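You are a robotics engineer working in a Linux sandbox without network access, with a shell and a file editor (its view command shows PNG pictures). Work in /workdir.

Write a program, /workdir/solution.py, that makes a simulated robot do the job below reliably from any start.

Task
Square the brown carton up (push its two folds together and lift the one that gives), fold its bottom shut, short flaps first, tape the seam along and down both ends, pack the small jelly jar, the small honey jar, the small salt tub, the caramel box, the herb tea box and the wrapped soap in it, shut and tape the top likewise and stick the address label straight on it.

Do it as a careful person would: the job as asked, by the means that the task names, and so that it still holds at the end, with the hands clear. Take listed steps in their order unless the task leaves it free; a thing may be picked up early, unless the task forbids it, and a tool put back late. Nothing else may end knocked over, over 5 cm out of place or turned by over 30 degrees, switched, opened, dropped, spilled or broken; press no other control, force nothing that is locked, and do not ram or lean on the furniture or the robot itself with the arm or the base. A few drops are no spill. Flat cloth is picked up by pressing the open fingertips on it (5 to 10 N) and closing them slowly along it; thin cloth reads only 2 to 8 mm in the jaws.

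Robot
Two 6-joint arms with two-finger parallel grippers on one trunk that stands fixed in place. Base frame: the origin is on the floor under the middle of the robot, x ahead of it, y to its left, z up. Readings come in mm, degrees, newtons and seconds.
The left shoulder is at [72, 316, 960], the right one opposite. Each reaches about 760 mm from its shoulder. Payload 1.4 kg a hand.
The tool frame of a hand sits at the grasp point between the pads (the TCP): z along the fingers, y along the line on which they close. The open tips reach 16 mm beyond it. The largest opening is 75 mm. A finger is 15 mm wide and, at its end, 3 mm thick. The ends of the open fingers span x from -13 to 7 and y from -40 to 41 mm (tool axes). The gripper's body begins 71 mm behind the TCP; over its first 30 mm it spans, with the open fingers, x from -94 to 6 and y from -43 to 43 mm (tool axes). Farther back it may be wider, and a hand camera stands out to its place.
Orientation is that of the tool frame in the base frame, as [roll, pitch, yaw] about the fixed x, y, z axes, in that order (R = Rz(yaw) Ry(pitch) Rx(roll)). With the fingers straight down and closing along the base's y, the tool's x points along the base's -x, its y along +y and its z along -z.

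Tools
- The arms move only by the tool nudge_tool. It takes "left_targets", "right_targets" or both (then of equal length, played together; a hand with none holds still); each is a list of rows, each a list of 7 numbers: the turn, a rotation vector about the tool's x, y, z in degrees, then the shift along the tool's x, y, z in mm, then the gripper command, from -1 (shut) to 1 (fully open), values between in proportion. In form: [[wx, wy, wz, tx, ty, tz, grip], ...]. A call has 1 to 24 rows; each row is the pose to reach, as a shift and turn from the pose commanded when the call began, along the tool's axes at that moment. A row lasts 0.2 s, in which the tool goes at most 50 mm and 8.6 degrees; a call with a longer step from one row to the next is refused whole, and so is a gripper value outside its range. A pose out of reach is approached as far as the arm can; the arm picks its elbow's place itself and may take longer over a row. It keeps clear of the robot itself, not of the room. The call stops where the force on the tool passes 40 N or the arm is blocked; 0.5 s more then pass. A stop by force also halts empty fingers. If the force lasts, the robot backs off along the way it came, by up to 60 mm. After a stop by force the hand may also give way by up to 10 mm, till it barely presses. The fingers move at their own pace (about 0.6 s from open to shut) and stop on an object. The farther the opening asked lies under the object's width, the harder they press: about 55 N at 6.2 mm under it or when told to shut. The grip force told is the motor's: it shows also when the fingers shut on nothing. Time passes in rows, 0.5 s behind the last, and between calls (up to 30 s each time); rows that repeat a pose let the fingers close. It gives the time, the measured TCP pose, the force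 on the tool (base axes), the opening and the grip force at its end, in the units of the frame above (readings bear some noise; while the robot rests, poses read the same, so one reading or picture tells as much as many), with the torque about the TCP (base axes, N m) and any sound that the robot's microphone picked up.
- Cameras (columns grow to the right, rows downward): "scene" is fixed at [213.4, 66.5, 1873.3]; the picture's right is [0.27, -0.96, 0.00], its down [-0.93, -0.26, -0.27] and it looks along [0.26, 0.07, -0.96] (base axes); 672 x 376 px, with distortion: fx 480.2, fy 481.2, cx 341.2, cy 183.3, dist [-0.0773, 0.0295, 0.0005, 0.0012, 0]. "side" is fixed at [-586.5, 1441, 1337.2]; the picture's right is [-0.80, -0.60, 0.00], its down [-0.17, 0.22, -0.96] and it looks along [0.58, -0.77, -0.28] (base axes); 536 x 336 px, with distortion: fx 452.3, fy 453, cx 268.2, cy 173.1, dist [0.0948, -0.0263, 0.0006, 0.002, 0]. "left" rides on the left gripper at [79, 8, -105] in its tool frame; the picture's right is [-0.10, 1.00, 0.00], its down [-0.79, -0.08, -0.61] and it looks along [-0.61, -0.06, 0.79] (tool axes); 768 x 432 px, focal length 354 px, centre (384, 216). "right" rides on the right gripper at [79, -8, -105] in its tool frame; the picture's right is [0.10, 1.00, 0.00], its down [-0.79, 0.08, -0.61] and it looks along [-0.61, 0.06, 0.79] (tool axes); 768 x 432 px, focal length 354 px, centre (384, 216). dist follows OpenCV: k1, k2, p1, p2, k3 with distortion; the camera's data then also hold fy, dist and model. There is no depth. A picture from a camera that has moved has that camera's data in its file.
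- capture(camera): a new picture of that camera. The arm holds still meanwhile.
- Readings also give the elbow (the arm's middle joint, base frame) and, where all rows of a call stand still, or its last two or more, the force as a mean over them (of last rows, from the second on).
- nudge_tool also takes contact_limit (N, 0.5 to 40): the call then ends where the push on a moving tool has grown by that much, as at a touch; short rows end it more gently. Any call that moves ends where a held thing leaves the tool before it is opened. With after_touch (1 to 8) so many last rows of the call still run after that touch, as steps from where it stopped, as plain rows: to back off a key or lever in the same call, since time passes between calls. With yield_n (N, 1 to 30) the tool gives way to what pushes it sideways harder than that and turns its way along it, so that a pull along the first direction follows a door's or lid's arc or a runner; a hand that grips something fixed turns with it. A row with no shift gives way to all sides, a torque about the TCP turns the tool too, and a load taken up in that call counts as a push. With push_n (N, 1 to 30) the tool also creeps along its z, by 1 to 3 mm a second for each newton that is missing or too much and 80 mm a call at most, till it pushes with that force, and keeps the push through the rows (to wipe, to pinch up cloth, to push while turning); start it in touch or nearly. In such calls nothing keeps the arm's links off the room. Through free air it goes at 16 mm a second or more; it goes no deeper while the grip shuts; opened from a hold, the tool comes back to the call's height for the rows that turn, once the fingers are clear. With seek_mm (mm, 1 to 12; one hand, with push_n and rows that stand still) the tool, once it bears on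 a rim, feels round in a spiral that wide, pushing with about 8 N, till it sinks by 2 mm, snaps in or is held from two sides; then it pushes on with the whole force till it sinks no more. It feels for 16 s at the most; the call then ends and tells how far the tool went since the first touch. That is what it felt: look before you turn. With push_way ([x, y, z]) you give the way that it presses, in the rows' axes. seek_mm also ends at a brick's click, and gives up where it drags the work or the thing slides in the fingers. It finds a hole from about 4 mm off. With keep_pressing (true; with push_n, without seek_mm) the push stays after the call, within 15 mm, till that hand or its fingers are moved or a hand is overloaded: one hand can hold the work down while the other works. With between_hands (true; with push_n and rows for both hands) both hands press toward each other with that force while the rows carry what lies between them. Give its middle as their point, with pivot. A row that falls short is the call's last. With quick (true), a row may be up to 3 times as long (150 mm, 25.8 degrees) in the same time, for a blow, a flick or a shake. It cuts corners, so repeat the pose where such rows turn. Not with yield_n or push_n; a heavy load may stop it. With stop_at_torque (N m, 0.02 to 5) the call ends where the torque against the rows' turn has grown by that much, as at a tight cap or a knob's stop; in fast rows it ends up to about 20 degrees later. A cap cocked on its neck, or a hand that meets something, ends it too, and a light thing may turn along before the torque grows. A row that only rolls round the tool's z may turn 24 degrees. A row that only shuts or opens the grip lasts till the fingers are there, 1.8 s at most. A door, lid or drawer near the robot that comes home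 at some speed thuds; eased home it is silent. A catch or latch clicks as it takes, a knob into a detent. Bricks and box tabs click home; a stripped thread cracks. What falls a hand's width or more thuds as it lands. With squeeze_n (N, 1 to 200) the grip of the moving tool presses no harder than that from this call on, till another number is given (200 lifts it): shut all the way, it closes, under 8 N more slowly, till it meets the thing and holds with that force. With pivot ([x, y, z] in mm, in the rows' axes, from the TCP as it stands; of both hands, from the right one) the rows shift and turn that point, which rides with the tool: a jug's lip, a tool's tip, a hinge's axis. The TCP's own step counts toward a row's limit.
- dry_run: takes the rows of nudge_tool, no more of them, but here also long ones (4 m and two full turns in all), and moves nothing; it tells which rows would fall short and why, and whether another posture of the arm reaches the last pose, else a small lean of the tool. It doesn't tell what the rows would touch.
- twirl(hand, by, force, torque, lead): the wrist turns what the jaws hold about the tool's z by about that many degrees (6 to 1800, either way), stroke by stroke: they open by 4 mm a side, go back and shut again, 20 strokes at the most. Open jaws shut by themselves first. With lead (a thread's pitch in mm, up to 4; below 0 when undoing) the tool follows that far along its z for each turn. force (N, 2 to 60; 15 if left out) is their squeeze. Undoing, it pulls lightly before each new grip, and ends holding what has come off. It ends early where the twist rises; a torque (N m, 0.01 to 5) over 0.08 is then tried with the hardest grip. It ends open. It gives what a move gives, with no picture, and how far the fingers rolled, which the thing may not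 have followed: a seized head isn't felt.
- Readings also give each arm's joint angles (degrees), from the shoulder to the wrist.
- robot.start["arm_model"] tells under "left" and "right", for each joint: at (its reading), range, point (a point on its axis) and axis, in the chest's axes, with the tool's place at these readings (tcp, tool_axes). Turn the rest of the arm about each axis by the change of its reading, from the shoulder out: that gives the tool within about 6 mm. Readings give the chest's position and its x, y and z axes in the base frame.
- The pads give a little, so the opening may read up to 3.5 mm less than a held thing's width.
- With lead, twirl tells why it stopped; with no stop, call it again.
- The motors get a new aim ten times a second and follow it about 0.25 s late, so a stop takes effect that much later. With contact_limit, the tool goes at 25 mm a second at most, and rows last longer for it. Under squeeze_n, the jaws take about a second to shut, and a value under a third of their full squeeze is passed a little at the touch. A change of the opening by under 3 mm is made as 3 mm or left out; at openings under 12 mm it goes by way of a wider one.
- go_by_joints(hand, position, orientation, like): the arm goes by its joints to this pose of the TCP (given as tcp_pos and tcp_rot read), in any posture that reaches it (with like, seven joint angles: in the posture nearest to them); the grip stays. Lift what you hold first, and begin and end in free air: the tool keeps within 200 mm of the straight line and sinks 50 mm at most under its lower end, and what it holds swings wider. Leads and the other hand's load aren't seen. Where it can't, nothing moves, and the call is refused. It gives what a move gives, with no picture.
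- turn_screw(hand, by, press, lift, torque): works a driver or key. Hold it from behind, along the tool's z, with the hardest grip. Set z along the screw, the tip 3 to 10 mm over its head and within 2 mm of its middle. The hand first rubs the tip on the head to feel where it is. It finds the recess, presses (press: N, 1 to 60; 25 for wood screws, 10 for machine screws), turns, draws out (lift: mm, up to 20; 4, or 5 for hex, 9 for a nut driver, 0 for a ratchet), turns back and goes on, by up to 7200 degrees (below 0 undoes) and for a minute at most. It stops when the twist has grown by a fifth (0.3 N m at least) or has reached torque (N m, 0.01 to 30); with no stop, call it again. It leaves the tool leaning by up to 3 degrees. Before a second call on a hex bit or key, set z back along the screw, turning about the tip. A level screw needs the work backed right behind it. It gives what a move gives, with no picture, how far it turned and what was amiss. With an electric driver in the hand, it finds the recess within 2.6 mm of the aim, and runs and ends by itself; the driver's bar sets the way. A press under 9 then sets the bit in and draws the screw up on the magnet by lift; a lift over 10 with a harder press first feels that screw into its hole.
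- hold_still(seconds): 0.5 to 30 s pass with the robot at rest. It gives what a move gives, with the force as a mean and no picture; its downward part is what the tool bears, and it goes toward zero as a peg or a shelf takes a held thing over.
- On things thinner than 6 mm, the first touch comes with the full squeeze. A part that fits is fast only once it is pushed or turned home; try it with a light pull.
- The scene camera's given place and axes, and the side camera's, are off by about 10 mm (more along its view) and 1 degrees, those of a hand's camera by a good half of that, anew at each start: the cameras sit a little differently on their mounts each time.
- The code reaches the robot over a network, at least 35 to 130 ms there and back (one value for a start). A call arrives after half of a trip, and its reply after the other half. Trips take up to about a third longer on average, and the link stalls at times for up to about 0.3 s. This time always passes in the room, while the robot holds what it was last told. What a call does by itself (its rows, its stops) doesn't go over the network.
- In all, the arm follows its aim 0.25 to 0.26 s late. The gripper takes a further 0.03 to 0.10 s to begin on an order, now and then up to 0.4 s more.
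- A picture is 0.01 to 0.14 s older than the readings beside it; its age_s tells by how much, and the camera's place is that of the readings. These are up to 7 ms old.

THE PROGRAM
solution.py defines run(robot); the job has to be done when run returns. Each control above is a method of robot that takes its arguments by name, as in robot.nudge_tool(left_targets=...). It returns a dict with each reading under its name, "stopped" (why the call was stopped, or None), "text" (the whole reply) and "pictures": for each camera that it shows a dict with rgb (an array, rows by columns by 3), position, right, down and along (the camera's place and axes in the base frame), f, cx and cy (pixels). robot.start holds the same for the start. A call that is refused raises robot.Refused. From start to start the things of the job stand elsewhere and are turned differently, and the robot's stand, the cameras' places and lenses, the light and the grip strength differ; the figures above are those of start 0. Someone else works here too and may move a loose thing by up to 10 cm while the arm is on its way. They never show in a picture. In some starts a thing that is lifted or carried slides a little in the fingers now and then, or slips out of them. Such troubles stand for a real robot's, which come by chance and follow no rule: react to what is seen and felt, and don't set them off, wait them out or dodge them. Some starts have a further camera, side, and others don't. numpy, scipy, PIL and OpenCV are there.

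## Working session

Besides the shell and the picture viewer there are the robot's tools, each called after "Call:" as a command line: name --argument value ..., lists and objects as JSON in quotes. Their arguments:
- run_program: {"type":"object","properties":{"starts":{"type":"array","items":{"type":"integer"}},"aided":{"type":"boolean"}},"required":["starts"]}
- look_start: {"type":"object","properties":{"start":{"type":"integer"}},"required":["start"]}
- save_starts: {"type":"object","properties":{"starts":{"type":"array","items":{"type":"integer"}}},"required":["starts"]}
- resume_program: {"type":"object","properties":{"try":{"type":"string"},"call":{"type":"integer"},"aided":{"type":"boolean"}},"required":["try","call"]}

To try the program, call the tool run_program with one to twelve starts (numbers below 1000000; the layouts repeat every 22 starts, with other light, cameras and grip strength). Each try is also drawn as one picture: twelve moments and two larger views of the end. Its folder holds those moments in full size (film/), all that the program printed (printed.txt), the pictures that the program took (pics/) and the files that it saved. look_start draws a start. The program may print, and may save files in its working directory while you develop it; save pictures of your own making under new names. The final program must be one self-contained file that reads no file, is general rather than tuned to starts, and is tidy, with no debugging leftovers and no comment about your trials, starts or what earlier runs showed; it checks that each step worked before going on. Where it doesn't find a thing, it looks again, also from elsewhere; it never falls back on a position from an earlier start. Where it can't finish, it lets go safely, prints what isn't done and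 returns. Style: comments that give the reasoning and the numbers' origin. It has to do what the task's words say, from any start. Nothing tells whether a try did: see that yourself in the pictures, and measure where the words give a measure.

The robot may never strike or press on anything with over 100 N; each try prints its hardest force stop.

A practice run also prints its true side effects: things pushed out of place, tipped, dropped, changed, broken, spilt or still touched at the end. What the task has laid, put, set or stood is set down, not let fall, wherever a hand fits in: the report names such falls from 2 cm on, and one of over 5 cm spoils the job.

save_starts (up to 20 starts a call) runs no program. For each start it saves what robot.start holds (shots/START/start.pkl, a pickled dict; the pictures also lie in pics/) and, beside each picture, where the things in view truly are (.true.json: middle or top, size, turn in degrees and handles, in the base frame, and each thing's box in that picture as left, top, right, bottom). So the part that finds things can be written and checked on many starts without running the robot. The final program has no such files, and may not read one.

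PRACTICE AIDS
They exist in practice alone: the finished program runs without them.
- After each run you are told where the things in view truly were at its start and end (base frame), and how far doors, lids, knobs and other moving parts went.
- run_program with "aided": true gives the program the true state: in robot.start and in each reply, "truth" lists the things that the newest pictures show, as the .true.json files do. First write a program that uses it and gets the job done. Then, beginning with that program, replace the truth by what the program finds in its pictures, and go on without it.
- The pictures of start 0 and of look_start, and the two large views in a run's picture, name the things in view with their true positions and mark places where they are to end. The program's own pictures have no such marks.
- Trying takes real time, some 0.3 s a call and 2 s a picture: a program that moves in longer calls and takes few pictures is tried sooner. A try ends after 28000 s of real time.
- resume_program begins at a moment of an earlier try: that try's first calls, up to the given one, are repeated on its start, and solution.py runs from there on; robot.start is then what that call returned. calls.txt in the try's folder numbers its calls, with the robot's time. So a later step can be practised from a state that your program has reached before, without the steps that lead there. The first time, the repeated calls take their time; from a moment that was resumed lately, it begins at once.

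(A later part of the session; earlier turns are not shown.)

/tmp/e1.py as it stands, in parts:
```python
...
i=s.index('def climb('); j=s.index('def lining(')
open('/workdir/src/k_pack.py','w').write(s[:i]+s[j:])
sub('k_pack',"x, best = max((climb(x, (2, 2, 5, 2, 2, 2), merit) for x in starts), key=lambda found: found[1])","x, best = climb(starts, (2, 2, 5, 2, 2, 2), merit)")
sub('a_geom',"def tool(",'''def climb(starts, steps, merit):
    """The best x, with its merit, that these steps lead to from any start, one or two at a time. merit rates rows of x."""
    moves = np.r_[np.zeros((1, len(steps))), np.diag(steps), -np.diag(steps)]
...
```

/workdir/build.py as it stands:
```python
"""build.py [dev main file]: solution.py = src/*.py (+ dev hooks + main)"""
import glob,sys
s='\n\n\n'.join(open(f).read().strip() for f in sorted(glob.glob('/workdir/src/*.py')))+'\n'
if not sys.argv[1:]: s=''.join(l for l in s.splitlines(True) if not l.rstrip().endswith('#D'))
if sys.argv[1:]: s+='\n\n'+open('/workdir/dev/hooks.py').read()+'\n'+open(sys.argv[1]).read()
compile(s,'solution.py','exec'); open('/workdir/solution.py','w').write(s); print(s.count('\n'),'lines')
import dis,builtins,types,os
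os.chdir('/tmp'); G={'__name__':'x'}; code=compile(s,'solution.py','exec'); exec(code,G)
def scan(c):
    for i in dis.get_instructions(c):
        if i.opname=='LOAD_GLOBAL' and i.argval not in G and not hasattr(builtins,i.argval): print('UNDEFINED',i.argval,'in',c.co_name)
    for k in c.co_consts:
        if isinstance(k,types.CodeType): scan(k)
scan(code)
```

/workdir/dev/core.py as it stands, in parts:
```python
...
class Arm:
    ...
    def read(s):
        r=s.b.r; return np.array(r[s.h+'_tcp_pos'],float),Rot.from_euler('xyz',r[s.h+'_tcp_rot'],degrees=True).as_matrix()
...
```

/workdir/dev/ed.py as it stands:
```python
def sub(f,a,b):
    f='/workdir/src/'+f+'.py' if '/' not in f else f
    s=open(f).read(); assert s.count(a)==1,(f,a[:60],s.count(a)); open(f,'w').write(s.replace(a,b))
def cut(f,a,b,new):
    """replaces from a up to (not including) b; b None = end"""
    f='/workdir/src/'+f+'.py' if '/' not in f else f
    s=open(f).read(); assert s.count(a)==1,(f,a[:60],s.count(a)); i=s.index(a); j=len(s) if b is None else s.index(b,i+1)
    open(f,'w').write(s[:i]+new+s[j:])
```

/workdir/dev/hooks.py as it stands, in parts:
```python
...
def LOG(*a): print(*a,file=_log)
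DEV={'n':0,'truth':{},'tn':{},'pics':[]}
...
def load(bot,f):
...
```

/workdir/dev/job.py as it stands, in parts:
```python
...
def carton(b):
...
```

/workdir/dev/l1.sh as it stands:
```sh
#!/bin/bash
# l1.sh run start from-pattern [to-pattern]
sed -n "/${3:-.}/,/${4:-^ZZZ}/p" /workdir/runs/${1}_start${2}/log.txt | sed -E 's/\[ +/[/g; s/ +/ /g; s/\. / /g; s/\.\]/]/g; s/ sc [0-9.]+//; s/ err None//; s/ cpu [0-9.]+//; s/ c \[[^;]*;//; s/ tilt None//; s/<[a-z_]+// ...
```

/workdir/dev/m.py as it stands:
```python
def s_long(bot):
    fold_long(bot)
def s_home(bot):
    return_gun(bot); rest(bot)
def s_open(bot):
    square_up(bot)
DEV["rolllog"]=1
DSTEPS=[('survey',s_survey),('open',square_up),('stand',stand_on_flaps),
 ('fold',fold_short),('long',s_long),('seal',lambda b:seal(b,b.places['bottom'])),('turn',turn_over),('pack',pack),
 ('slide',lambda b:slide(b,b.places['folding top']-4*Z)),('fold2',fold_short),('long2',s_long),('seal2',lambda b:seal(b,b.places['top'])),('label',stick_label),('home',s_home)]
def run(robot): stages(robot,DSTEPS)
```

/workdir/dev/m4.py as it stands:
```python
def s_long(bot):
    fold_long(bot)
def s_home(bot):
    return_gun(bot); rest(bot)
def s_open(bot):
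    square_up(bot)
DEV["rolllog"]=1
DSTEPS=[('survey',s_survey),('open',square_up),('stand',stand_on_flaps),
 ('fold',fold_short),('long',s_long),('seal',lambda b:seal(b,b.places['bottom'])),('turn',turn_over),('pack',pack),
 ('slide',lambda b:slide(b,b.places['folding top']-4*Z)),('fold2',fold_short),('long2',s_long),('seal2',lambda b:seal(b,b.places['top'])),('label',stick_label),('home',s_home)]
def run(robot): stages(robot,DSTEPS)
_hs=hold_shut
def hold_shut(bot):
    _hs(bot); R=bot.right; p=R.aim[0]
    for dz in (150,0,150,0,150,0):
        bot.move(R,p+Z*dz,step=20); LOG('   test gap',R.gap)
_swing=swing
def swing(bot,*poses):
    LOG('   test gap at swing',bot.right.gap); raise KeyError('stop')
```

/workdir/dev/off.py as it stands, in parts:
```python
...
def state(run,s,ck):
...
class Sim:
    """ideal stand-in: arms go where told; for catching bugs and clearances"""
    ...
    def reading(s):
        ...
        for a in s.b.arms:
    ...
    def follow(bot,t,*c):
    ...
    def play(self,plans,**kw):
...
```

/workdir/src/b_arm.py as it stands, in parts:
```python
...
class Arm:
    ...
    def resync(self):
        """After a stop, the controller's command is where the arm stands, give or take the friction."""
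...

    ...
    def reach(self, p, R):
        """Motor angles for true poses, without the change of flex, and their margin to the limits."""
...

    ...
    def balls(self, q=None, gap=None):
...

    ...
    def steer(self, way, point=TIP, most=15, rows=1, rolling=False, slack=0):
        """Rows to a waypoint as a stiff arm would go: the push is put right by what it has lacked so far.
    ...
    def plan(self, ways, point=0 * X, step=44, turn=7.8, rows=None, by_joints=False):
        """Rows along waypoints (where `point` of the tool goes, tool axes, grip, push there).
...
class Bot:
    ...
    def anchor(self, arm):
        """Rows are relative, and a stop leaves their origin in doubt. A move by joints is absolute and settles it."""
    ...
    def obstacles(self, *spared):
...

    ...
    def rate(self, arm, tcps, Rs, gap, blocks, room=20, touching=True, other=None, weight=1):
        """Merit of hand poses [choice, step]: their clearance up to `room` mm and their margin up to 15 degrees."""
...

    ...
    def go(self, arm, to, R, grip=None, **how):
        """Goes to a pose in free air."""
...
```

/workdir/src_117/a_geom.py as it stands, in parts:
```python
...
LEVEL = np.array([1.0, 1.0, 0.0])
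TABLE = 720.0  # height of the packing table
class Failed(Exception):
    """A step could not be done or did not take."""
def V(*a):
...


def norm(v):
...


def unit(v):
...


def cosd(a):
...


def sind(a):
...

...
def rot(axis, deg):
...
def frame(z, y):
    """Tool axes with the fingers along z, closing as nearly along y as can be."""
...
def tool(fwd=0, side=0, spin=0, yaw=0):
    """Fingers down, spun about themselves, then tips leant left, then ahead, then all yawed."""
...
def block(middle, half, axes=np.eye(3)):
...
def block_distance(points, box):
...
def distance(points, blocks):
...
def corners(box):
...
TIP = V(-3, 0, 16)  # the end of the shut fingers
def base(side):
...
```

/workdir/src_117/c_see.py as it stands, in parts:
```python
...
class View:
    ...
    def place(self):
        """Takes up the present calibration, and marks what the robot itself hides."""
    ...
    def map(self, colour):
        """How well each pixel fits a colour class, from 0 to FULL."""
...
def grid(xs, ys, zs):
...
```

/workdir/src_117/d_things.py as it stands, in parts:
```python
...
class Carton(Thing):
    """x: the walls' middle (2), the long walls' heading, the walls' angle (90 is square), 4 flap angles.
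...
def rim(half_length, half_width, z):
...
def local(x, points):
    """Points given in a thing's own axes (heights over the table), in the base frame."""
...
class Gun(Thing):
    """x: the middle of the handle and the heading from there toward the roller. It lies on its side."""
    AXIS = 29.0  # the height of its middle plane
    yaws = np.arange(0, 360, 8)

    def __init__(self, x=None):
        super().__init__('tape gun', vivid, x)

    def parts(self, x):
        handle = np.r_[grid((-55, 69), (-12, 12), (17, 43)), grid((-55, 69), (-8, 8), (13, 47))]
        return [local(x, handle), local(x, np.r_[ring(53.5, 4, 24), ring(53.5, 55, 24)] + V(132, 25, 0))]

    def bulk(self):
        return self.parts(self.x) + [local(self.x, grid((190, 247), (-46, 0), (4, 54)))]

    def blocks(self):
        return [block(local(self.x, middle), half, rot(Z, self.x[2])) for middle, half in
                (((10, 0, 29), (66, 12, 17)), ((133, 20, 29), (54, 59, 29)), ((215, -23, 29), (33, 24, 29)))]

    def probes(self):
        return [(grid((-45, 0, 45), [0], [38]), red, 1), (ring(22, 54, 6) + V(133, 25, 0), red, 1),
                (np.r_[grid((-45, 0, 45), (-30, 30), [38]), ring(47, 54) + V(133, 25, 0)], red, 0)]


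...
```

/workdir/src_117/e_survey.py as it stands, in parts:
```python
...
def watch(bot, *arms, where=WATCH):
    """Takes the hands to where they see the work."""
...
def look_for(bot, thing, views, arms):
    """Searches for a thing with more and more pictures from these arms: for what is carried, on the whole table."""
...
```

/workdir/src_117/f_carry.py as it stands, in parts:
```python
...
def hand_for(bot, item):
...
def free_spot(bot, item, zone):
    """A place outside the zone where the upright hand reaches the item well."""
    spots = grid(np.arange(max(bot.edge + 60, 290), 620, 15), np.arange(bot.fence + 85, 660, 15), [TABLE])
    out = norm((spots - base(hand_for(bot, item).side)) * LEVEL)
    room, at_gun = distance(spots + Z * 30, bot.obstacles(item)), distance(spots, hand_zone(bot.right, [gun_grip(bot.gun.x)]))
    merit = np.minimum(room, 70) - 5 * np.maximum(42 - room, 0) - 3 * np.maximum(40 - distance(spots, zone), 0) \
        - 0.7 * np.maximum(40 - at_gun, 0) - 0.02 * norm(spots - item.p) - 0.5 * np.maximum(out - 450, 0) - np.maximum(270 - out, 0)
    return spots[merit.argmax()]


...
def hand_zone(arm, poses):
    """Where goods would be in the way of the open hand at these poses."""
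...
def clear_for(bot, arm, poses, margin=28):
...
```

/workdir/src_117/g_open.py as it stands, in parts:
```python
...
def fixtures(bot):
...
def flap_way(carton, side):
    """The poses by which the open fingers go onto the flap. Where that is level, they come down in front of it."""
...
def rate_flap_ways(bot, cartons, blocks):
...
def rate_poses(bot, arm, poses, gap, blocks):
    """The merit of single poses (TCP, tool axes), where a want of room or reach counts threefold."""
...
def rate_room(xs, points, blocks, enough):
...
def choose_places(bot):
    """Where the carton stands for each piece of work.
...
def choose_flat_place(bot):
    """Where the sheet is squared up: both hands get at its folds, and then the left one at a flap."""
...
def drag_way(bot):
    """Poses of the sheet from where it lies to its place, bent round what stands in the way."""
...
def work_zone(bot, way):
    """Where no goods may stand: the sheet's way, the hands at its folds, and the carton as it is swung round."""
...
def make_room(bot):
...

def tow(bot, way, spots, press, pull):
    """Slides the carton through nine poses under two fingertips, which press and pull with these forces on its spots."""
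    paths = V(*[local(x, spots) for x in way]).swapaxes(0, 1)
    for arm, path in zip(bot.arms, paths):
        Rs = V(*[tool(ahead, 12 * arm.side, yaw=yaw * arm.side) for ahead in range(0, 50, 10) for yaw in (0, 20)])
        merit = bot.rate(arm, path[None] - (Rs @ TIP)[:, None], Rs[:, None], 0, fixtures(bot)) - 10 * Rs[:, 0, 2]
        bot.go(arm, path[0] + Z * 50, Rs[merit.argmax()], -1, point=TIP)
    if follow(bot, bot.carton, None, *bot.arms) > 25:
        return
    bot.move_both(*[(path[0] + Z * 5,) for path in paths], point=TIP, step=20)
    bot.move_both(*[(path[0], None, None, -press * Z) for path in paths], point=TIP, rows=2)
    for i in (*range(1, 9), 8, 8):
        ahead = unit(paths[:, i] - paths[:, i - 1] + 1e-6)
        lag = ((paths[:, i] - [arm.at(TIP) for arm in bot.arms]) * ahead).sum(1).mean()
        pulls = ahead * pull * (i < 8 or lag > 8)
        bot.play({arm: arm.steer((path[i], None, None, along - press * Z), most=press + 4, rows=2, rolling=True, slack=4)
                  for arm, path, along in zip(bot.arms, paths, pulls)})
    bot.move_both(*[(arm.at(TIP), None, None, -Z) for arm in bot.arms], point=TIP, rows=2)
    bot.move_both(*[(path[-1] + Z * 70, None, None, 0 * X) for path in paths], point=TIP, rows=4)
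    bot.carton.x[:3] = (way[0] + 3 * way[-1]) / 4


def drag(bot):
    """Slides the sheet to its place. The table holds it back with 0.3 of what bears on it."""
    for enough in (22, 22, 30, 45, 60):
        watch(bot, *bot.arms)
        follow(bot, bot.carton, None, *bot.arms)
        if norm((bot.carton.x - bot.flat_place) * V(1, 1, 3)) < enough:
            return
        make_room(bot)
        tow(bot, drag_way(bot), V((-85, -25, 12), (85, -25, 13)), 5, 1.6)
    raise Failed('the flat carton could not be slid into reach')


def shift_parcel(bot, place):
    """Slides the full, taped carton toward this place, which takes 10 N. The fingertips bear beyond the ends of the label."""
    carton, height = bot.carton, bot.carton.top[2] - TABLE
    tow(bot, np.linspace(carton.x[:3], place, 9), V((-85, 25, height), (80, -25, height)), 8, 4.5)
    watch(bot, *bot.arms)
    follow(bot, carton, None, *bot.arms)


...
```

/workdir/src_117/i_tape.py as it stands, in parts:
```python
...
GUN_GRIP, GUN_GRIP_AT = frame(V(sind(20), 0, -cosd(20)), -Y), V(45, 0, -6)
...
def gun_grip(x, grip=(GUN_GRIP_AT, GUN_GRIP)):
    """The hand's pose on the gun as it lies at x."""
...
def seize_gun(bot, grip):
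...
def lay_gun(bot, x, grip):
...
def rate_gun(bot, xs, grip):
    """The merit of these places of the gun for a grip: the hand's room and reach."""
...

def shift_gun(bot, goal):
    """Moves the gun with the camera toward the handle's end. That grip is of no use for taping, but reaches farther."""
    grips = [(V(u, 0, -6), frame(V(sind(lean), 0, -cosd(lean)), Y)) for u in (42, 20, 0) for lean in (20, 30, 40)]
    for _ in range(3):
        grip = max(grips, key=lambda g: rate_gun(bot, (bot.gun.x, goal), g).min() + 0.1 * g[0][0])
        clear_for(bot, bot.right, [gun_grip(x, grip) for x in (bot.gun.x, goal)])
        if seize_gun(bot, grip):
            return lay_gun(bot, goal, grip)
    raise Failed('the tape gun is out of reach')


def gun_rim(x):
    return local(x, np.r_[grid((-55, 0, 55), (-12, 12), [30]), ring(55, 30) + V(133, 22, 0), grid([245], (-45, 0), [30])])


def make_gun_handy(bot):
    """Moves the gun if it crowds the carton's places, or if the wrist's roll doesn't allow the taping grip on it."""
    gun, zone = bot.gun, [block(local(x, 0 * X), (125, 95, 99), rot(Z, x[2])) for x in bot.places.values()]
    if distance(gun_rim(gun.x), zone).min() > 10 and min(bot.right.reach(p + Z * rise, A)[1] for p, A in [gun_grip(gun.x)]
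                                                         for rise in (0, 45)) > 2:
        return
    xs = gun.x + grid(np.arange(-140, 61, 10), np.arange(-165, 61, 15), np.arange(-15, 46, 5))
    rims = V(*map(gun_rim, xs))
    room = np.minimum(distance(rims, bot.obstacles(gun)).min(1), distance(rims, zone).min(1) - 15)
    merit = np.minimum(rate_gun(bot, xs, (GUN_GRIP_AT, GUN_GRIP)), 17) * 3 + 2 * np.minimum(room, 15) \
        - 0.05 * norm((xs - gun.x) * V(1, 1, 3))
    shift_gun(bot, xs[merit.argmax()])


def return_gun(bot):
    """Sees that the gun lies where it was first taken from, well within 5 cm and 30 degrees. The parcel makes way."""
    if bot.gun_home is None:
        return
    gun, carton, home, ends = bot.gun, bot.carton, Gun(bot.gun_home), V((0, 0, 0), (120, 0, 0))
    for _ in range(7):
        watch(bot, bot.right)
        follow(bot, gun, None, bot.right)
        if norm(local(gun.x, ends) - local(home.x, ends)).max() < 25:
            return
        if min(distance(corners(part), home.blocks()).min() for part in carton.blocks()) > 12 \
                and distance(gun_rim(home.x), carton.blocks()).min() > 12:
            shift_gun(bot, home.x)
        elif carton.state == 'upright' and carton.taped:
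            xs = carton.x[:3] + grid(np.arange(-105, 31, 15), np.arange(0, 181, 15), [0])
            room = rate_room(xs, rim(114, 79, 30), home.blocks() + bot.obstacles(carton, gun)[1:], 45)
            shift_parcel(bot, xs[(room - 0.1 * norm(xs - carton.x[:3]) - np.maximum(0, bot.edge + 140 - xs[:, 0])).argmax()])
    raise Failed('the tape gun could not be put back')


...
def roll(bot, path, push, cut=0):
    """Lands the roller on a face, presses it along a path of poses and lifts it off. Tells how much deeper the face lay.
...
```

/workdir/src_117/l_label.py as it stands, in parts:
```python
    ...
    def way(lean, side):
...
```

```bash
cd /workdir; export OMP_NUM_THREADS=1; cat > /tmp/a.py <<'E'
exec(open('/workdir/dev/off.py').read())
import matplotlib
E
python3 /tmp/a.py 2>&1 | tail -1; cat > /tmp/a.py <<'E'
exec(open('/workdir/dev/off.py').read())
b=state(117,111,'seal'); b.robot=Sim(b); b.reading=b.robot.reading()
gun=b.gun; print(gun.x,b.gun_home,b.fence,[(i.name,i.x.round()) for i in b.items])
print('taping',[b.right.reach(p+Z*r,A)[1].round(1) for p,A in [gun_grip(gun.x)] for r in (0,45)], b.right.reach(*gun_grip(gun.x))[0])
grips = [(V(u, 0, -6), frame(V(sind(lean), 0, -cosd(lean)), Y)) for u in (42, 20, 0) for lean in (20, 30, 40)]
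def shift_gun(bot,goal):
    print('goal',goal)
    for g in grips: print(g[0][0],round(g[1][0,2],2),rate_gun(b,(gun.x,goal),g).round(1),[b.right.reach(*gun_grip(x,g))[0].round() for x in (gun.x,goal)])
make_gun_handy(b)
b=state(117,119,'open'); b.robot=Sim(b); b.reading=b.robot.reading()
choose_places(b); b.gun.x=V(601,-352,59); choose_flat_place(b)
print(b.fence,b.edge,b.flat_place,[(i.name,i.x.round()) for i in b.items])
zone=work_zone(b,drag_way(b))
def pic(b,item,zone):
    im=np.full((700,1400,3),255,np.uint8); P=lambda p:np.int32(np.c_[700-np.atleast_2d(p)[:,1],900-np.atleast_2d(p)[:,0]])
    for bl,c in [(z,(200,200,255)) for z in zone]+[(z,(0,0,0)) for z in b.obstacles()]+[(z,(0,200,0)) for z in hand_zone(b.right,[gun_grip(b.gun.x)])]:
        cv2.polylines(im,[cv2.convexHull(P(corners(bl)))],True,c,1)
    s=free_spot(b,item,zone); cv2.circle(im,tuple(P(s)[0].tolist()),25,(0,0,255),2); print(s); cv2.imwrite('/workdir/v/a.png',im)
it_={i.name:i for i in b.items}; it_['herb tea box'].x=V(487,-408,24)
pic(b,it_['caramel box'],zone)
E
python3 /tmp/a.py
```

```text
ModuleNotFoundError: No module named 'matplotlib'
[ 618.2 -470.5   49.8] [ 609.8 -453.6   49.1] -640.0 [('herb tea box', array([ 420., -370.,    2.])), ('jelly jar', array([437., 285.,  -3.])), ('salt tub', array([524., 494.,  -1.])), ('caramel box', array([ 407., -555.,   88.])), ('honey jar', array([545., 364.,   9.])), ('soap', array([ 421., -458.,   64.]))]
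taping [np.float64(-38.5), np.float64(-40.3)] [-22.4  90.6  12.9  70.   70.9 108.2]
goal [ 578.2 -470.5   49.8]
42.0 0.34 [-169.7 -131.9] [array([-15.,  88.,  13.,  71.,  72., -64.]), array([-16.,  87.,  13.,  71.,  72., -65.])]
42.0 0.5 [-152.4 -104.8] [array([-18.,  88.,  13.,  66.,  62., -65.]), array([-19.,  78.,  34.,  57.,  62., -66.])]
42.0 0.64 [-136.5   21.4] [array([-20.,  89.,  13.,  62.,  53., -65.]), array([-22.,  73.,  47.,  46.,  52., -67.])]
20.0 0.34 [-161.5 -124.2] [array([-17.,  88.,  13.,  71.,  72., -66.]), array([-18.,  86.,  16.,  70.,  71., -67.])]
20.0 0.5 [-145.6   13.3] [array([-20.,  88.,  13.,  67.,  62., -67.]), array([-21.,  74.,  40.,  54.,  62., -69.])]
20.0 0.64 [-131.4   24.8] [array([-22.,  89.,  13.,  63.,  52., -68.]), array([-24.,  71.,  50.,  46.,  52., -70.])]
0.0 0.34 [-154.7 -109.7] [array([-19.,  87.,  13.,  72.,  71., -68.]), array([-20.,  78.,  31.,  63.,  71., -69.])]
0.0 0.5 [-140.2   18.1] [array([-22.,  88.,  13.,  69.,  62., -69.]), array([-23.,  72.,  45.,  53.,  61., -71.])]
0.0 0.64 [-127.4   25. ] [array([-24.,  89.,  13.,  65.,  52., -70.]), array([-26.,  70.,  52.,  46.,  51., -73.])]
-490.0 322.4810231790955 [ 447. -137. -103.] [('herb tea box', array([ 365., -131.,   24.])), ('jelly jar', array([418., 432.,   0.])), ('salt tub', array([549., 600.,   1.])), ('caramel box', array([363.,   6., 109.])), ('honey jar', array([408., 522.,   4.])), ('soap', array([ 387., -393.,   57.]))]
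[382.5 330.  720. ]
```

View /workdir/v/a.png

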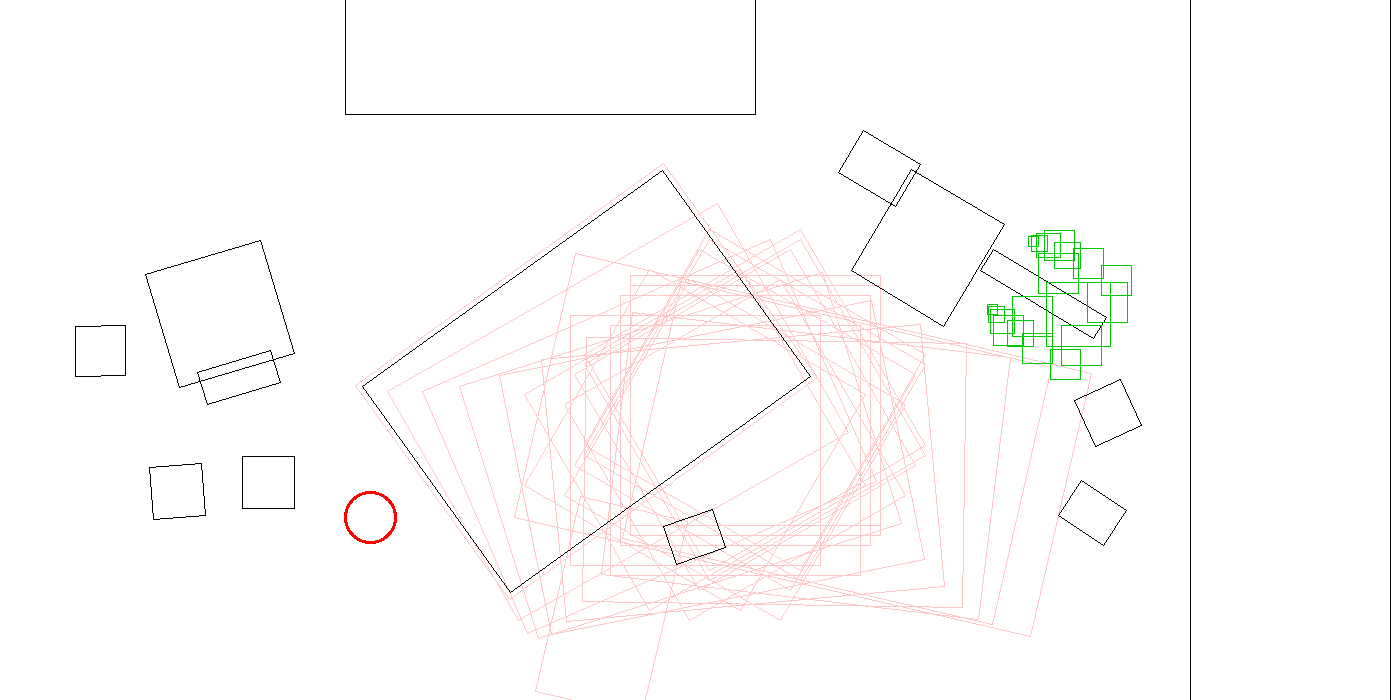

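```bash
cd /workdir; export OMP_NUM_THREADS=1; grep -h '^places' runs/11[2-7]_start*/log.txt | sed -E 's/ +/ /g; s/\.//g' | cut -c8-26 | sort | uniq -c | sort -k3 | awk '{printf "%s %s %s %s | ", $2,$3,$4,$5}'; echo; cat > /tmp/a.py <<'E'
exec(open('/workdir/dev/off.py').read())
bot=b=state(117,119,'open'); b.robot=Sim(b); b.reading=b.robot.reading()
choose_places(b); b.gun.x=V(601,-352,59)
print(b.board.x,b.label.x,b.room)
L, R, blocks = bot.left, bot.right, fixtures(bot)
taller = blocks + [(middle + Z * 20, *shape) for middle, *shape in bot.label.blocks()]
xs=V((447,-137,-103),(470,-70,-98),(470,-100,-98),(450,-70,-98),(450,-70,-106))
print(rate_room(xs, np.r_[rim(185, 127, 10), rim(140, 90, 10)], blocks[1:], 25))
print(0.06 * norm((xs - V(470, -70, -98)) * V(1, 1, 3)) , np.maximum(0, bot.edge + 70 + 185 * abs(cosd(xs[:, 2])) - xs[:, 0]))
for arm, A, at, gap, weight in ((L, tool(5, -35), (-205, 0, 25), 0, 2), (R, tool(5), (205, 0, 25), 0, 1),
                                (R, tool(25, -10), (10, 0, 142), 0, 1), (R, tool(22, 35), (-70, 0, 125), 75, 1)):
    poses = [(local(x, at + rot(Z, 90) @ A @ -TIP), rot(Z, x[2] + 90) @ A) for x in xs]
    print(weight * rate_poses(bot, arm, poses, gap, taller))
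tubes = [Carton((*local(x, -75 * X)[:2], x[2] + 3, 90, 0, 0, 0, 0), 'lying') for x in xs]
print(1.5 * rate_flap_ways(bot, tubes, blocks))
for t in tubes:
  for p in flap_way(t,-1):
    q,m=L.reach(*p); mid,rad=L.balls(q,45); print(m.round(),q.round(),[int((block_distance(mid,k)-rad).min()) for k in blocks][:2],end='; ')
  print()
E
python3 /tmp/a.py
```

```text
[489 -11 -93] [480 | [495 -17 -96] [480 | [480 -20 -98] [480 | [495 -20 -98] [480 | [495 -35 -90] [480 | [495 -41 -93] [480 | [495 -5 -90] [480 | [480 -50 -98] [480 | [465 -65 -98] [480 | [480 -65 -98] [480 | [471 -68 -98] [480 | [474 -71 -98] [480 | [471 -74 -98] [480 | [495 -8 -90] [480 | [465 -80 -98] [480 | [ 426 -116 -111] | [ 426 -125 -109] | [ 432 -110 -111] | [ 435 -110 -106] | [ 435 -110 -109] | [ 435 -125 -106] | [ 435 -125 -106] | [ 435 -95 -106] | [ 435 -98 -106] | [ 444 -86 -109] | [ 447 -137 -103] | [ 450 -80 -106] | [ 450 -95 -106] | [ 456 -68 -106] | [ 462 -77 -106] | [ 462 -80 -103] | [ 465 -65 -106] | [ 471 -38 -106] | [ 471 -68 -101] | [ 480 -11 -101] | [ 480 -20 -106] | 
[780. 150.   0.] [560.8 472.4  16.6] [(array([ 42.,   0., 872.]), array([130., 430.,  30.]), array([[1., 0., 0.],
       [0., 1., 0.],
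       [0., 0., 1.]])), (array([ 600., -590., 1000.]), array([ 900.,  100., 1000.]), array([[1., 0., 0.],
       [0., 1., 0.],
       [0., 0., 1.]]))]
[ 25.  -38.5 -25.8  24.6  25. ]
[4.3 0.  1.8 1.2 1.9] [0. 0. 0. 0. 0.]
[70.  70.  70.  70.  51.6]
[35. 35. 35. 35. 35.]
[35. 35. 35. 35. 35.]
[35. 35. 35. 35. 35.]
[38.7 36.2 38.7 -8.4 33.2]
33.0 [ 48.   1. 142.  -7. 117.  25.] [13, 506]; 28.0 [ 48.  14. 147. -25. 117.  25.] [19, 506]; 27.0 [ 48.  30. 148. -43. 118.  25.] [10, 505]; 33.0 [ 44.  35. 142. -43. 115.  22.] [20, 503]; 
26.0 [ 40.  -6. 148.  -9. 115.  23.] [16, 558]; 21.0 [ 40.   9. 154. -29. 115.  23.] [22, 558]; 20.0 [ 40.  28. 155. -49. 115.  23.] [9, 558]; 26.0 [ 36.  33. 149. -50. 112.  20.] [18, 558]; 
31.0 [ 45.  -1. 144.  -6. 119.  26.] [16, 524]; 26.0 [ 45.  12. 149. -25. 119.  26.] [22, 524]; 25.0 [ 45.  29. 150. -43. 119.  27.] [12, 524]; 31.0 [ 41.  34. 144. -44. 116.  23.] [22, 524]; 
24.0 [ 43. -10. 151.  -6. 118.  25.] [-3, 555]; 18.0 [ 43.   6. 157. -28. 118.  25.] [6, 555]; 16.0 [ 43.  27. 159. -50. 118.  25.] [6, 555]; 22.0 [ 39.  32. 152. -51. 114.  22.] [5, 556]; 
23.0 [ 32.  -8. 152. -13. 103.  12.] [29, 586]; 18.0 [ 32.   8. 157. -35. 103.  12.] [33, 586]; 17.0 [ 33.  29. 158. -57. 103.  12.] [7, 586]; 24.0 [ 30.  34. 151. -55. 101.  11.] [20, 579]; 
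```

```bash
cd /workdir; export OMP_NUM_THREADS=1; cat > /tmp/e.py <<'E'
exec(open('/workdir/dev/ed.py').read())
cut('g_open','def tow(bot, way','def drag(bot)','''def tow(bot, thing, way, spots, press, pull):
    """Slides a thing through nine poses under fingertips, which press and pull with these forces. spots: {arm: its point}."""
    paths = {arm: V(*[local(x, spot) for x in way]) for arm, spot in spots.items()}

    def move(places, force, rows):
        bot.play({arm: arm.plan([(place, None, None, force * Z)], TIP, rows=rows) for arm, place in zip(paths, places)})

    for arm, path in paths.items():
        Rs = V(*[tool(ahead, 12 * arm.side, yaw=yaw * arm.side) for ahead in range(0, 60, 10) for yaw in (0, 20)])
        merit = bot.rate(arm, path[None] - (Rs @ TIP)[:, None], Rs[:, None], 0, bot.obstacles(thing, *bot.items)) - 10 * Rs[:, 0, 2]
        bot.go(arm, path[0] + Z * 50, Rs[merit.argmax()], -1, point=TIP)
    if follow(bot, thing, None, *paths) > 25:
        return
    move([path[0] + Z * 5 for path in paths.values()], 0, 3)
    move([path[0] for path in paths.values()], -press, 2)
    for i in (*range(1, 9), 8, 8):
        ahead = {arm: unit(path[i] - path[i - 1] + 1e-6) for arm, path in paths.items()}
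        lag = np.mean([(path[i] - arm.at(TIP)) @ ahead[arm] for arm, path in paths.items()])
        bot.play({arm: arm.steer((path[i], None, None, ahead[arm] * pull * (i < 8 or lag > 8) - press * Z),
                                 most=press + 4, rows=2, rolling=True, slack=4) for arm, path in paths.items()})
    move([arm.at(TIP) for arm in paths], -1, 2)
    move([path[-1] + Z * 70 for path in paths.values()], 0, 4)
    thing.x[:3] = (way[0] + 3 * way[-1]) / 4


''')
sub('g_open',"tow(bot, drag_way(bot), V((-85, -25, 12), (85, -25, 13)), 5, 1.6)","tow(bot, bot.carton, drag_way(bot), {bot.left: (-85, -25, 12), bot.right: (85, -25, 13)}, 5, 1.6)")
sub('g_open',"tow(bot, np.linspace(carton.x[:3], place, 9), V((-85, 25, height), (80, -25, height)), 8, 4.5)","tow(bot, carton, np.linspace(carton.x[:3], place, 9), {bot.left: (-85, 25, height), bot.right: (80, -25, height)}, 8, 4.5)")
sub('g_open','''        for arm, A, at, gap, weight in ((L, tool(5, -35)''','''        total -= 0.3 * np.maximum(0, bot.fence + 430 - xs[:, 1])  # the boxes need a strip along the fence
        for arm, A, at, gap, weight in ((L, tool(5, -35)''')
cut('i_tape','def shift_gun','def gun_rim','''def shift_gun(bot, goal):
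    """Moves the gun toward this place. A grip with the camera over the handle's end is of no use for taping, but reaches farther.

    Where no grip reaches both places, the gun is slid under a fingertip on its hub, 12 cm at most.
    """
    R, gun = bot.right, bot.gun
    grips = [(V(u, 0, -6), frame(V(sind(lean), 0, -cosd(lean)), Y)) for u in (42, 20, 0) for lean in (20, 30, 40)]
    grip = max(grips + [(GUN_GRIP_AT, GUN_GRIP)], key=lambda g: rate_gun(bot, (gun.x, goal), g).min() + 0.1 * g[0][0])
    if min(R.reach(*gun_grip(x, grip))[1] for x in (gun.x, goal)) > -3:
        clear_for(bot, R, [gun_grip(x, grip) for x in (gun.x, goal)])
        if seize_gun(bot, grip):
            lay_gun(bot, goal, grip)
    else:
        bot.gun_home = gun.x.copy() if bot.gun_home is None else bot.gun_home
        shift = local(goal, Gun.HUB) - local(gun.x, Gun.HUB)
        tow(bot, gun, np.linspace(gun.x, gun.x + shift * min(1, 120 / norm(shift)), 9), {R: Gun.HUB}, 6, 2.5)
        watch(bot, R)
        follow(bot, gun, None, R)


''')
cut('i_tape','def make_gun_handy','def return_gun','''def make_gun_handy(bot):
    """Moves the gun if it crowds the carton's places, or if the taping grip on it is beyond the arm's reach or the wrist's roll."""
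    gun, zone = bot.gun, [block(local(x, 0 * X), (125, 95, 99), rot(Z, x[2])) for x in bot.places.values()]
    for _ in range(5):
        p, A = gun_grip(gun.x)
        if distance(gun_rim(gun.x), zone).min() > 10 and min(bot.right.reach(p + Z * rise, A)[1] for rise in (0, 45)) > 2:
            return
        home = gun.x if bot.gun_home is None else bot.gun_home
        xs = home + grid(np.arange(-140, 61, 10), np.arange(-165, 61, 15), np.arange(-15, 46, 5))
        rims = V(*map(gun_rim, xs))
        room = np.minimum(distance(rims, bot.obstacles(gun)).min(1), distance(rims, zone).min(1) - 15)
        merit = np.minimum(rate_gun(bot, xs, (GUN_GRIP_AT, GUN_GRIP)), 17) * 3 + 2 * np.minimum(room, 15) \\
            - 0.05 * norm((xs - home) * V(1, 1, 3))
        goal = xs[merit.argmax()]
        if norm(gun_rim(goal) - gun_rim(gun.x)).max() < 9:  # there is no better place
            return
        shift_gun(bot, goal)


''')
sub('d_things','''    AXIS = 29.0  # the height of its middle plane
''','''    AXIS = 29.0  # the height of its middle plane
    HUB = V(133, 25, 55)  # the middle of the roll's upper face
''')
sub('f_carry','''    """A place outside the zone where the upright hand reaches the item well."""
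    spots = grid(np.arange(max(bot.edge + 60, 290), 620, 15), np.arange(bot.fence + 85, 660, 15), [TABLE])
    out = norm((spots - base(hand_for(bot, item).side)) * LEVEL)
''','''    """A place outside the zone, on its own hand's side, where that hand reaches the item well when upright."""
    side = hand_for(bot, item).side
    spots = grid(np.arange(max(bot.edge + 60, 290), 620, 15), np.arange(*((bot.fence + 85, 0) if side > 0 else (0, 660)), 15), [TABLE])
    out = norm((spots - base(side)) * LEVEL)
''')
E
python3 /tmp/e.py; cat > /tmp/a.py <<'E'
exec(open('/workdir/dev/off.py').read())
import glob
seen={}
for f in sorted(glob.glob('/workdir/runs/11[2-7]_start*/ck_open.pkl')):
    s=int(f.split('start')[1].split('/')[0]); seen[s%22]=(int(f.split('runs/')[1][:3]),s)
for k,(run,s) in sorted(seen.items()):
    b=state(run,s,'open'); b.robot=Sim(b); b.reading=b.robot.reading(); print(k,s,'fence',b.fence,'gun',b.gun.x.round(),end=' ')
    def shift_gun(bot,goal):
        grips = [(V(u, 0, -6), frame(V(sind(lean), 0, -cosd(lean)), Y)) for u in (42, 20, 0) for lean in (20, 30, 40)]
        grip = max(grips + [(GUN_GRIP_AT, GUN_GRIP)], key=lambda g: rate_gun(bot, (bot.gun.x, goal), g).min() + 0.1 * g[0][0])
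        print('->',goal.round(),'u',grip[0][0],'margin',[int(bot.right.reach(*gun_grip(x, grip))[1]) for x in (bot.gun.x, goal)],end=' ')
        if bot.gun_home is None: bot.gun_home=bot.gun.x.copy()
        bot.gun.x=goal
    choose_places(b); make_gun_handy(b); choose_flat_place(b); print('flat',b.flat_place,end=' ')
    def set_aside(bot,item,zone):
        item.x[:2]=free_spot(bot,item,zone)[:2]
    make_room(b); zone=work_zone(b,drag_way(b))
    print('zone gaps',[int(distance(i.p,zone)) for i in b.items if distance(i.p,zone)<32],'room',[int(distance(i.p+Z*30,b.obstacles(i))) for i in b.items if distance(i.p+Z*30,b.obstacles(i))<45])
E
python3 /tmp/a.py
```

```text
0 110 fence -550.0 gun [ 542. -319.   46.] -> [ 572. -379.   56.] u 42.0 margin [43, 21] flat [ 456.  -68. -106.] zone gaps [] room []
1 111 fence -640.0 gun [ 608. -452.   49.] -> [ 588. -452.   49.] u 0.0 margin [8, 21] flat [471. -68. -98.] zone gaps [] room []
2 90 fence -640.0 gun [ 584. -475.   49.] -> [ 574. -475.   49.] u 0.0 margin [13, 19] flat [474. -71. -98.] zone gaps [] room []
3 113 fence -640.0 gun [ 486. -415.   53.] flat [495. -17. -96.] zone gaps [] room [43]
4 114 fence -690.0 gun [ 489. -481.   47.] flat [ 435.  -98. -106.] zone gaps [] room [44]
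5 115 fence -640.0 gun [ 523. -436.   38.] -> [ 523. -451.   48.] u 42.0 margin [39, 38] flat [ 426. -125. -109.] zone gaps [] room []
6 116 fence -590.0 gun [ 559. -392.   34.] -> [ 549. -392.   54.] u 42.0 margin [32, 31] flat [ 444.  -86. -109.] zone gaps [] room []
7 117 fence -540.0 gun [ 644. -312.   47.] -> [ 604. -357.   62.] u 20.0 margin [17, 19] flat [ 480.  -11. -101.] zone gaps [] room []
8 118 fence -600.0 gun [ 543. -370.   46.] -> [ 543. -385.   56.] u 42.0 margin [22, 20] flat [ 432. -110. -111.] zone gaps [] room []
9 119 fence -490.0 gun [ 551. -247.   59.] -> [ 601. -352.   59.] u 42.0 margin [49, 22] flat [ 465.  -53. -101.] zone gaps [] room []
10 120 fence -500.0 gun [ 540. -270.   46.] -> [ 600. -345.   61.] u 42.0 margin [58, 24] flat [ 459.  -68. -106.] zone gaps [] room [44]
11 99 fence -640.0 gun [ 585. -420.   36.] -> [ 575. -435.   51.] u 42.0 margin [27, 19] flat [ 471.  -68. -101.] zone gaps [] room []
12 100 fence -590.0 gun [ 491. -405.   39.] -> [ 491. -405.   49.] u 42.0 margin [53, 53] flat [495.  -8. -90.] zone gaps [] room []
13 79 fence -640.0 gun [ 542. -416.   46.] -> [ 542. -431.   51.] u 42.0 margin [25, 22] flat [ 435. -125. -106.] zone gaps [] room []
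14 80 fence -490.0 gun [ 514. -315.   51.] -> [ 574. -375.   56.] u 42.0 margin [53, 19] flat [ 456.  -68. -106.] zone gaps [] room [31, 41, 38]
15 103 fence -540.0 gun [ 583. -349.   46.] -> [ 583. -379.   56.] u 42.0 margin [33, 27] flat [ 471.  -38. -106.] zone gaps [] room []
16 104 fence -600.0 gun [ 590. -370.   45.] -> [ 580. -385.   60.] u 42.0 margin [24, 15] flat [ 462.  -80. -103.] zone gaps [] room []
17 83 fence -650.0 gun [ 540. -421.   45.] -> [ 540. -436.   50.] u 42.0 margin [28, 24] flat [ 465.  -65. -106.] zone gaps [] room [44]
18 106 fence -690.0 gun [ 463. -522.   40.] flat [474. -71. -98.] zone gaps [] room []
19 107 fence -640.0 gun [ 491. -417.   45.] -> [ 491. -432.   50.] u 42.0 margin [47, 45] flat [495. -41. -93.] zone gaps [] room []
20 86 fence -590.0 gun [ 567. -346.   22.] -> [ 577. -376.   57.] u 42.0 margin [49, 26] flat [ 450.  -83. -106.] zone gaps [] room []
21 87 fence -540.0 gun [ 608. -371.   53.] -> [ 608. -371.   58.] u 20.0 margin [23, 18] flat [ 471.  -71. -101.] zone gaps [] room []
```

```bash
cd /workdir; tail -1 runs/115_start98/calls.txt; cp dev/m.py dev/m4.py; cat >> dev/m4.py <<'E'
_restore=restore
def restore(bot):
    if abs(bot.reading['clock']-418)>2: return _restore(bot)
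    load(bot,'/workdir/runs/115_start98/ck_seal.pkl'); DEV['n']=320
    for a in bot.arms: a.resync(); a.grip=1; bot.anchor(a)
    bot.carton.x[:3]=468,-44,-31; look_for(bot,bot.gun,[],[bot.right]); LOG('gun',bot.gun.x,bot.gun_home)
    return 'seal'
def stop(b): return_gun(b); raise Failed('ok stop')
DSTEPS[6]=('turn',stop)
E
python3 build.py dev/m4.py
```

```text
293 418.0 s capture
3168 lines
```

Call:
resume_program --try "117_start111" --call 229 --aided true

```text
start 111: the program ran to its end; ended at 589 s after 206 calls; force stops 0; side effects: none; picture: runs/118_start111/film.png
truly, at the start (base frame, mm): brown carton middle [539.0, -40.0, 722.0], turned -100.0 degrees; small jelly jar middle [438.0, 242.0, 751.0], turned -137.0 degrees; brown carton inside top [495.0, -32.0, 798.0], turned -100.0 degrees; small honey jar middle [545.0, 364.0, 751.0], turned -42.0 degrees; small salt tub middle [525.0, 496.0, 750.0], turned 70.0 degrees; caramel box middle [377.0, -52.0, 750.0], turned -107.0 degrees; herb tea box middle [419.0, -373.0, 752.0], turned -89.0 degrees; wrapped soap middle [419.0, -461.0, 737.0], turned -116.0 degrees; address label middle [659.0, 353.0, 795.0], turned -99.0 degrees; brown carton back bottom flap middle [427.0, -173.0, 731.0], turned to 0.0 degrees (shut 90.0, open 0.0); brown carton right bottom flap middle [425.0, -208.0, 724.0], turned to -0.0 degrees (shut 90.0, open 0.0); brown carton front bottom flap middle [452.0, -25.0, 722.0], turned to 0.0 degrees (shut 90.0, open 0.0); brown carton left bottom flap middle [461.0, 9.0, 728.0], turned to 0.0 degrees (shut 90.0, open 0.0); brown carton back wall middle [514.0, -188.0, 731.0], turned to 178.0 degrees (shut 90.0, open 0.0); brown carton left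 wall middle [545.0, -5.0, 728.0], turned to 2.0 degrees (shut 90.0, open 0.0); brown carton back top flap middle [602.0, -203.0, 731.0], turned to 0.0 degrees (shut 90.0, open 0.0)
truly, at the end (base frame, mm): brown carton middle [437.0, -108.0, 846.0], turned -35.0 degrees; small jelly jar middle [439.0, 288.0, 751.0], turned -138.0 degrees; brown carton inside top [482.0, -45.0, 891.0], turned -35.0 degrees; small honey jar middle [545.0, 364.0, 751.0], turned -42.0 degrees; small salt tub middle [525.0, 496.0, 750.0], turned 70.0 degrees; caramel box middle [404.0, -558.0, 750.0], turned -92.0 degrees; herb tea box middle [419.0, -373.0, 752.0], turned -89.0 degrees; wrapped soap middle [419.0, -461.0, 737.0], turned -116.0 degrees; address label middle [659.0, 353.0, 795.0], turned -99.0 degrees; brown carton front bottom flap middle [459.0, -76.0, 897.0], turned to 90.3 degrees (shut 90.0, open 0.0); brown carton left wall middle [393.0, 18.0, 846.0], turned to 87.5 degrees (shut 90.0, open 0.0); brown carton left bottom flap middle [423.0, -6.0, 893.0], turned to 90.0 degrees (shut 90.0, open 0.0); brown carton right bottom flap middle [545.0, -88.0, 893.0], turned to 90.0 degrees (shut 90.0, open 0.0); brown carton front top flap middle [438.0, -107.0, 758.0], turned to 0.9 degrees (shut 90.0, open 0.0); brown carton back bottom flap middle [509.0, -17.0, 897.0], turned to 90.3 degrees (shut 90.0, open 0.0); brown carton left top flap middle [393.0, 17.0, 762.0], turned to 1.0 degrees (shut 90.0, open 0.0)
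truly, parts that move: brown carton back bottom flap turns from 90 (shut) to 0 (open) degrees: 0 at the start, -0.7 to 90.3 on the way, 90.3 at the end; brown carton right bottom flap turns from 90 (shut) to 0 (open) degrees: -0 at the start, -0 to 120.2 on the way, 90 at the end; brown carton front bottom flap turns from 90 (shut) to 0 (open) degrees: 0 at the start, -1.2 to 90.3 on the way, 90.3 at the end; brown carton left bottom flap turns from 90 (shut) to 0 (open) degrees: 0 at the start, -3.6 to 120.7 on the way, 90 at the end; brown carton back wall turns from 90 (shut) to 0 (open) degrees: 178 at the start, 45 to 178 on the way, 92.5 at the end; brown carton left wall turns from 90 (shut) to 0 (open) degrees: 2 at the start, 2 to 135 on the way, 87.5 at the end; brown carton back top flap turns from 90 (shut) to 0 (open) degrees: 0 at the start, 0 to 1 on the way, 0.5 at the end; brown carton left top flap turns from 90 (shut) to 0 (open) degrees: 0 at the start, 0 to 1.1 on the way, 1 at the end
FAILED turn Failed('ok stop')
```

Call:
resume_program --try "115_start98" --call 320 --aided true

```text
refused: call: 1 to 293 in that try
```

```bash
cd /workdir; dev/l1.sh 118 111 'CKPT seal' | grep -v '^ r \|shove' | head -60; dev/l1.sh 118 111 'CKPT turn' | tail -30
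```

```text
CKPT seal call 229 t 316
#230 go | l [305 233 985] e[-1 0 -2] f[-1 0.3 1.7] g75
#231 go | r [308 -232 988] e[1 1 1] f[0.2 0.3 0.2] g75
 recognise on flaps [0.89] [498 -35 -27 88 85 86 53 59]
 standing [53 59]
 dq [1.1 -2.2 4.2 -4.8 0.2 1.2]
#235 go | l [613 15 838] e[-1 -2 3] f[-0.7 0.2 -1 ] g0
 anchored [1.1 -1.1 1.6 -3.7 0.2 1.2] 327
#243 go | l [306 234 989] e[0 1 3] f[0.6 -0.1 -1.9] g75
 saw carton [497 -53 -34 87 84 83 52 58] moved 8 sup 0.86/334 cin [490, -52, 891] yaw -34.0; bb=49 fb=53 lb=89 rb=89 ft=2 lt=1 lw=87 rw=87
#247 go | r [686 -354 828] e[1 -1 3] f[1 0.2 -0.3] g0
 saw tape gun [620 -471 51] moved 2 sup 0.76/90 err [0.4 1.5 0.6] 
#250 tow | r [686 -354 785] e[1 -1 5] f[1.6 0.4 -1.7] g0
#251 tow | r [688 -352 785] e[2 0 10] f[1.7 0.2 -8.5] g0
#252 tow | r [687 -352 785] e[6 -1 10] f[-1.5 0.9 -6.9] g0
#253 tow | r [685 -351 785] e[8 -3 9] f[-3.3 0.9 -6.7] g0
#254 tow | r [677 -346 786] e[6 1 10] f[-2.9 0.9 -7.1] g0
#255 tow | r [673 -345 785] e[6 0 9] f[-2.8 0.8 -7.2] g0
#256 tow | r [666 -342 785] e[4 0 10] f[-2.5 0.6 -8 ] g0
#257 tow | r [663 -341 785] e[5 0 9] f[-2.5 0.4 -7.6] g0
#258 tow | r [652 -337 779] e[0 1 4] f[-2.5 0.1 -7.5] g0
#259 tow | r [652 -338 779] e[4 -1 4] f[-1.4 -1 -7.4] g0
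#260 tow | r [651 -337 779] e[3 -1 4] f[-2.6 -0.9 -6.8] g0
#261 tow | r [651 -338 779] e[3 -1 4] f[-3.1 -0.8 -6.9] g0
#262 tow | r [651 -336 784] e[0 2 5] f[-0.4 0 -0.2] g0
#263 tow | r [647 -335 839] e[-1 2 -6] f[-1.9 -0.3 2.6] g0
#264 go | r [307 -233 987] e[0 0 0] f[0.1 -0.2 -1.1] g75
 saw tape gun [608 -463 51] moved 18 sup 0.85/75 err [-11.6 9 0.8] 
#267 go | r [672 -344 824] e[-1 0 -1] f[-0.6 0 0.9] g0
 saw tape gun [617 -470 54] moved 11 sup 0.74/104 err [-0 1.3 1 ] 
#270 tow | r [674 -345 783] e[0 -1 3] f[0.6 0.3 -1 ] g0
#271 tow | r [676 -345 785] e[3 -1 10] f[2.3 0.4 -8.7] g0
#272 tow | r [676 -343 785] e[6 0 10] f[-1.8 0.7 -7 ] g0
#273 tow | r [675 -342 785] e[8 0 9] f[-3 0.4 -5.9] g0
#274 tow | r [671 -340 785] e[7 1 10] f[-3.2 0.2 -6.3] g0
#275 tow | r [667 -338 785] e[6 2 9] f[-3.3 -0.2 -6.8] g0
#276 tow | r [662 -338 785] e[5 1 9] f[-3 -0.4 -7.3] g0
#277 tow | r [652 -335 779] e[-2 3 4] f[-2.3 -0.7 -7 ] g0
#278 tow | r [652 -335 779] e[1 2 4] f[-2.7 -1 -7 ] g0
#279 tow | r [652 -337 779] e[4 0 4] f[-0.3 -1.8 -7.7] g0
#280 tow | r [652 -337 779] e[4 0 4] f[-1.7 -1.8 -7.3] g0
#281 tow | r [652 -337 779] e[3 0 4] f[-2.3 -1.8 -7 ] g0
#282 tow | r [648 -335 779] e[-3 2 0] f[-0.3 -0.1 -1 ] g0
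#283 tow | r [648 -334 842] e[0 2 -3] f[-1.2 -0.4 1.5] g0
#284 go | r [308 -233 988] e[1 0 1] f[-0 -0 -1.5] g75
 saw tape gun [607 -463 52] moved 19 sup 0.84/75 err [-9.6 8 -1.5] 
#287 go | r [670 -341 825] e[0 2 0] f[-0.9 -0.2 0.9] g0
 saw tape gun [615 -470 54] moved 10 sup 0.83/110 err [-0.5 0.5 1.4] 
#290 tow | r [672 -341 783] e[2 2 3] f[0.6 0 -0.6] g0
#291 tow | r [674 -342 785] e[3 1 10] f[1.3 0.1 -8.4] g0
#292 tow | r [674 -340 785] e[6 2 10] f[-1.8 0.3 -7.2] g0
#293 tow | r [673 -341 785] e[8 1 9] f[-3.2 -0.1 -6.2] g0
#294 tow | r [667 -339 785] e[5 2 9] f[-3.4 -0.4 -6.7] g0
#295 tow | r [664 -338 785] e[4 2 9] f[-2.8 -0.7 -7.4] g0
#296 tow | r [663 -338 785] e[6 1 9] f[-2.9 -0.9 -7.4] g0
#297 tow | r [659 -338 784] e[5 1 9] f[-3 -1 -7.5] g0
#298 tow | r [649 -335 779] e[-2 2 4] f[-2.1 -1.3 -7.9] g0
#299 tow | r [649 -335 779] e[1 2 4] f[-0.5 -2.3 -7.5] g0
#300 tow | r [649 -335 779] e[1 2 4] f[-0.9 -2.5 -7.4] g0
#301 tow | r [649 -334 779] e[1 2 4] f[-1 -2.7 -7.5] g0
CKPT turn call 420 t 569
 saw tape gun [579 -457 49] moved 5 sup 0.87/77 err [-3.2 5.3 0.2] 
#423 go | r [588 -449 824] e[1 -1 2] f[-0.4 0.1 1.2] g75
 saw tape gun [580 -460 49] moved 4 sup 0.73/98 err [-1.6 1.8 0.3] 
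#426 seize_gun | r [589 -450 734] e[1 1 1] f[-0.2 0 0.6] g75
#427 seize_gun | r [589 -450 733] e[0 0 0] f[-0.2 0 0.3] g22
#428 seize_gun | r [589 -449 773] e[0 1 -4] f[-1.7 -0.6 3.2] g22
#429 lay_gun | r [622 -444 740] e[4 0 5] f[0.8 0.4 -2.6] g22 CLEAR-4
#430 lay_gun | r [620 -444 733] e[2 0 0] f[0.3 0.3 -1.9] g22
#431 lay_gun | r [620 -445 733] e[2 -1 1] f[0.4 0.4 -2.2] g75
#432 lay_gun | r [616 -443 819] e[-2 1 -4] f[-0.7 0.1 1.1] g75
#433 go | r [306 -232 986] e[0 1 -1] f[-0.5 -0.5 0.3] g75
 saw tape gun [608 -451 48] moved 4 sup 0.89/86 err [25.7 11.2 -0.5] 
 ! Failed: ok stop
FAILED turn ok stop
```

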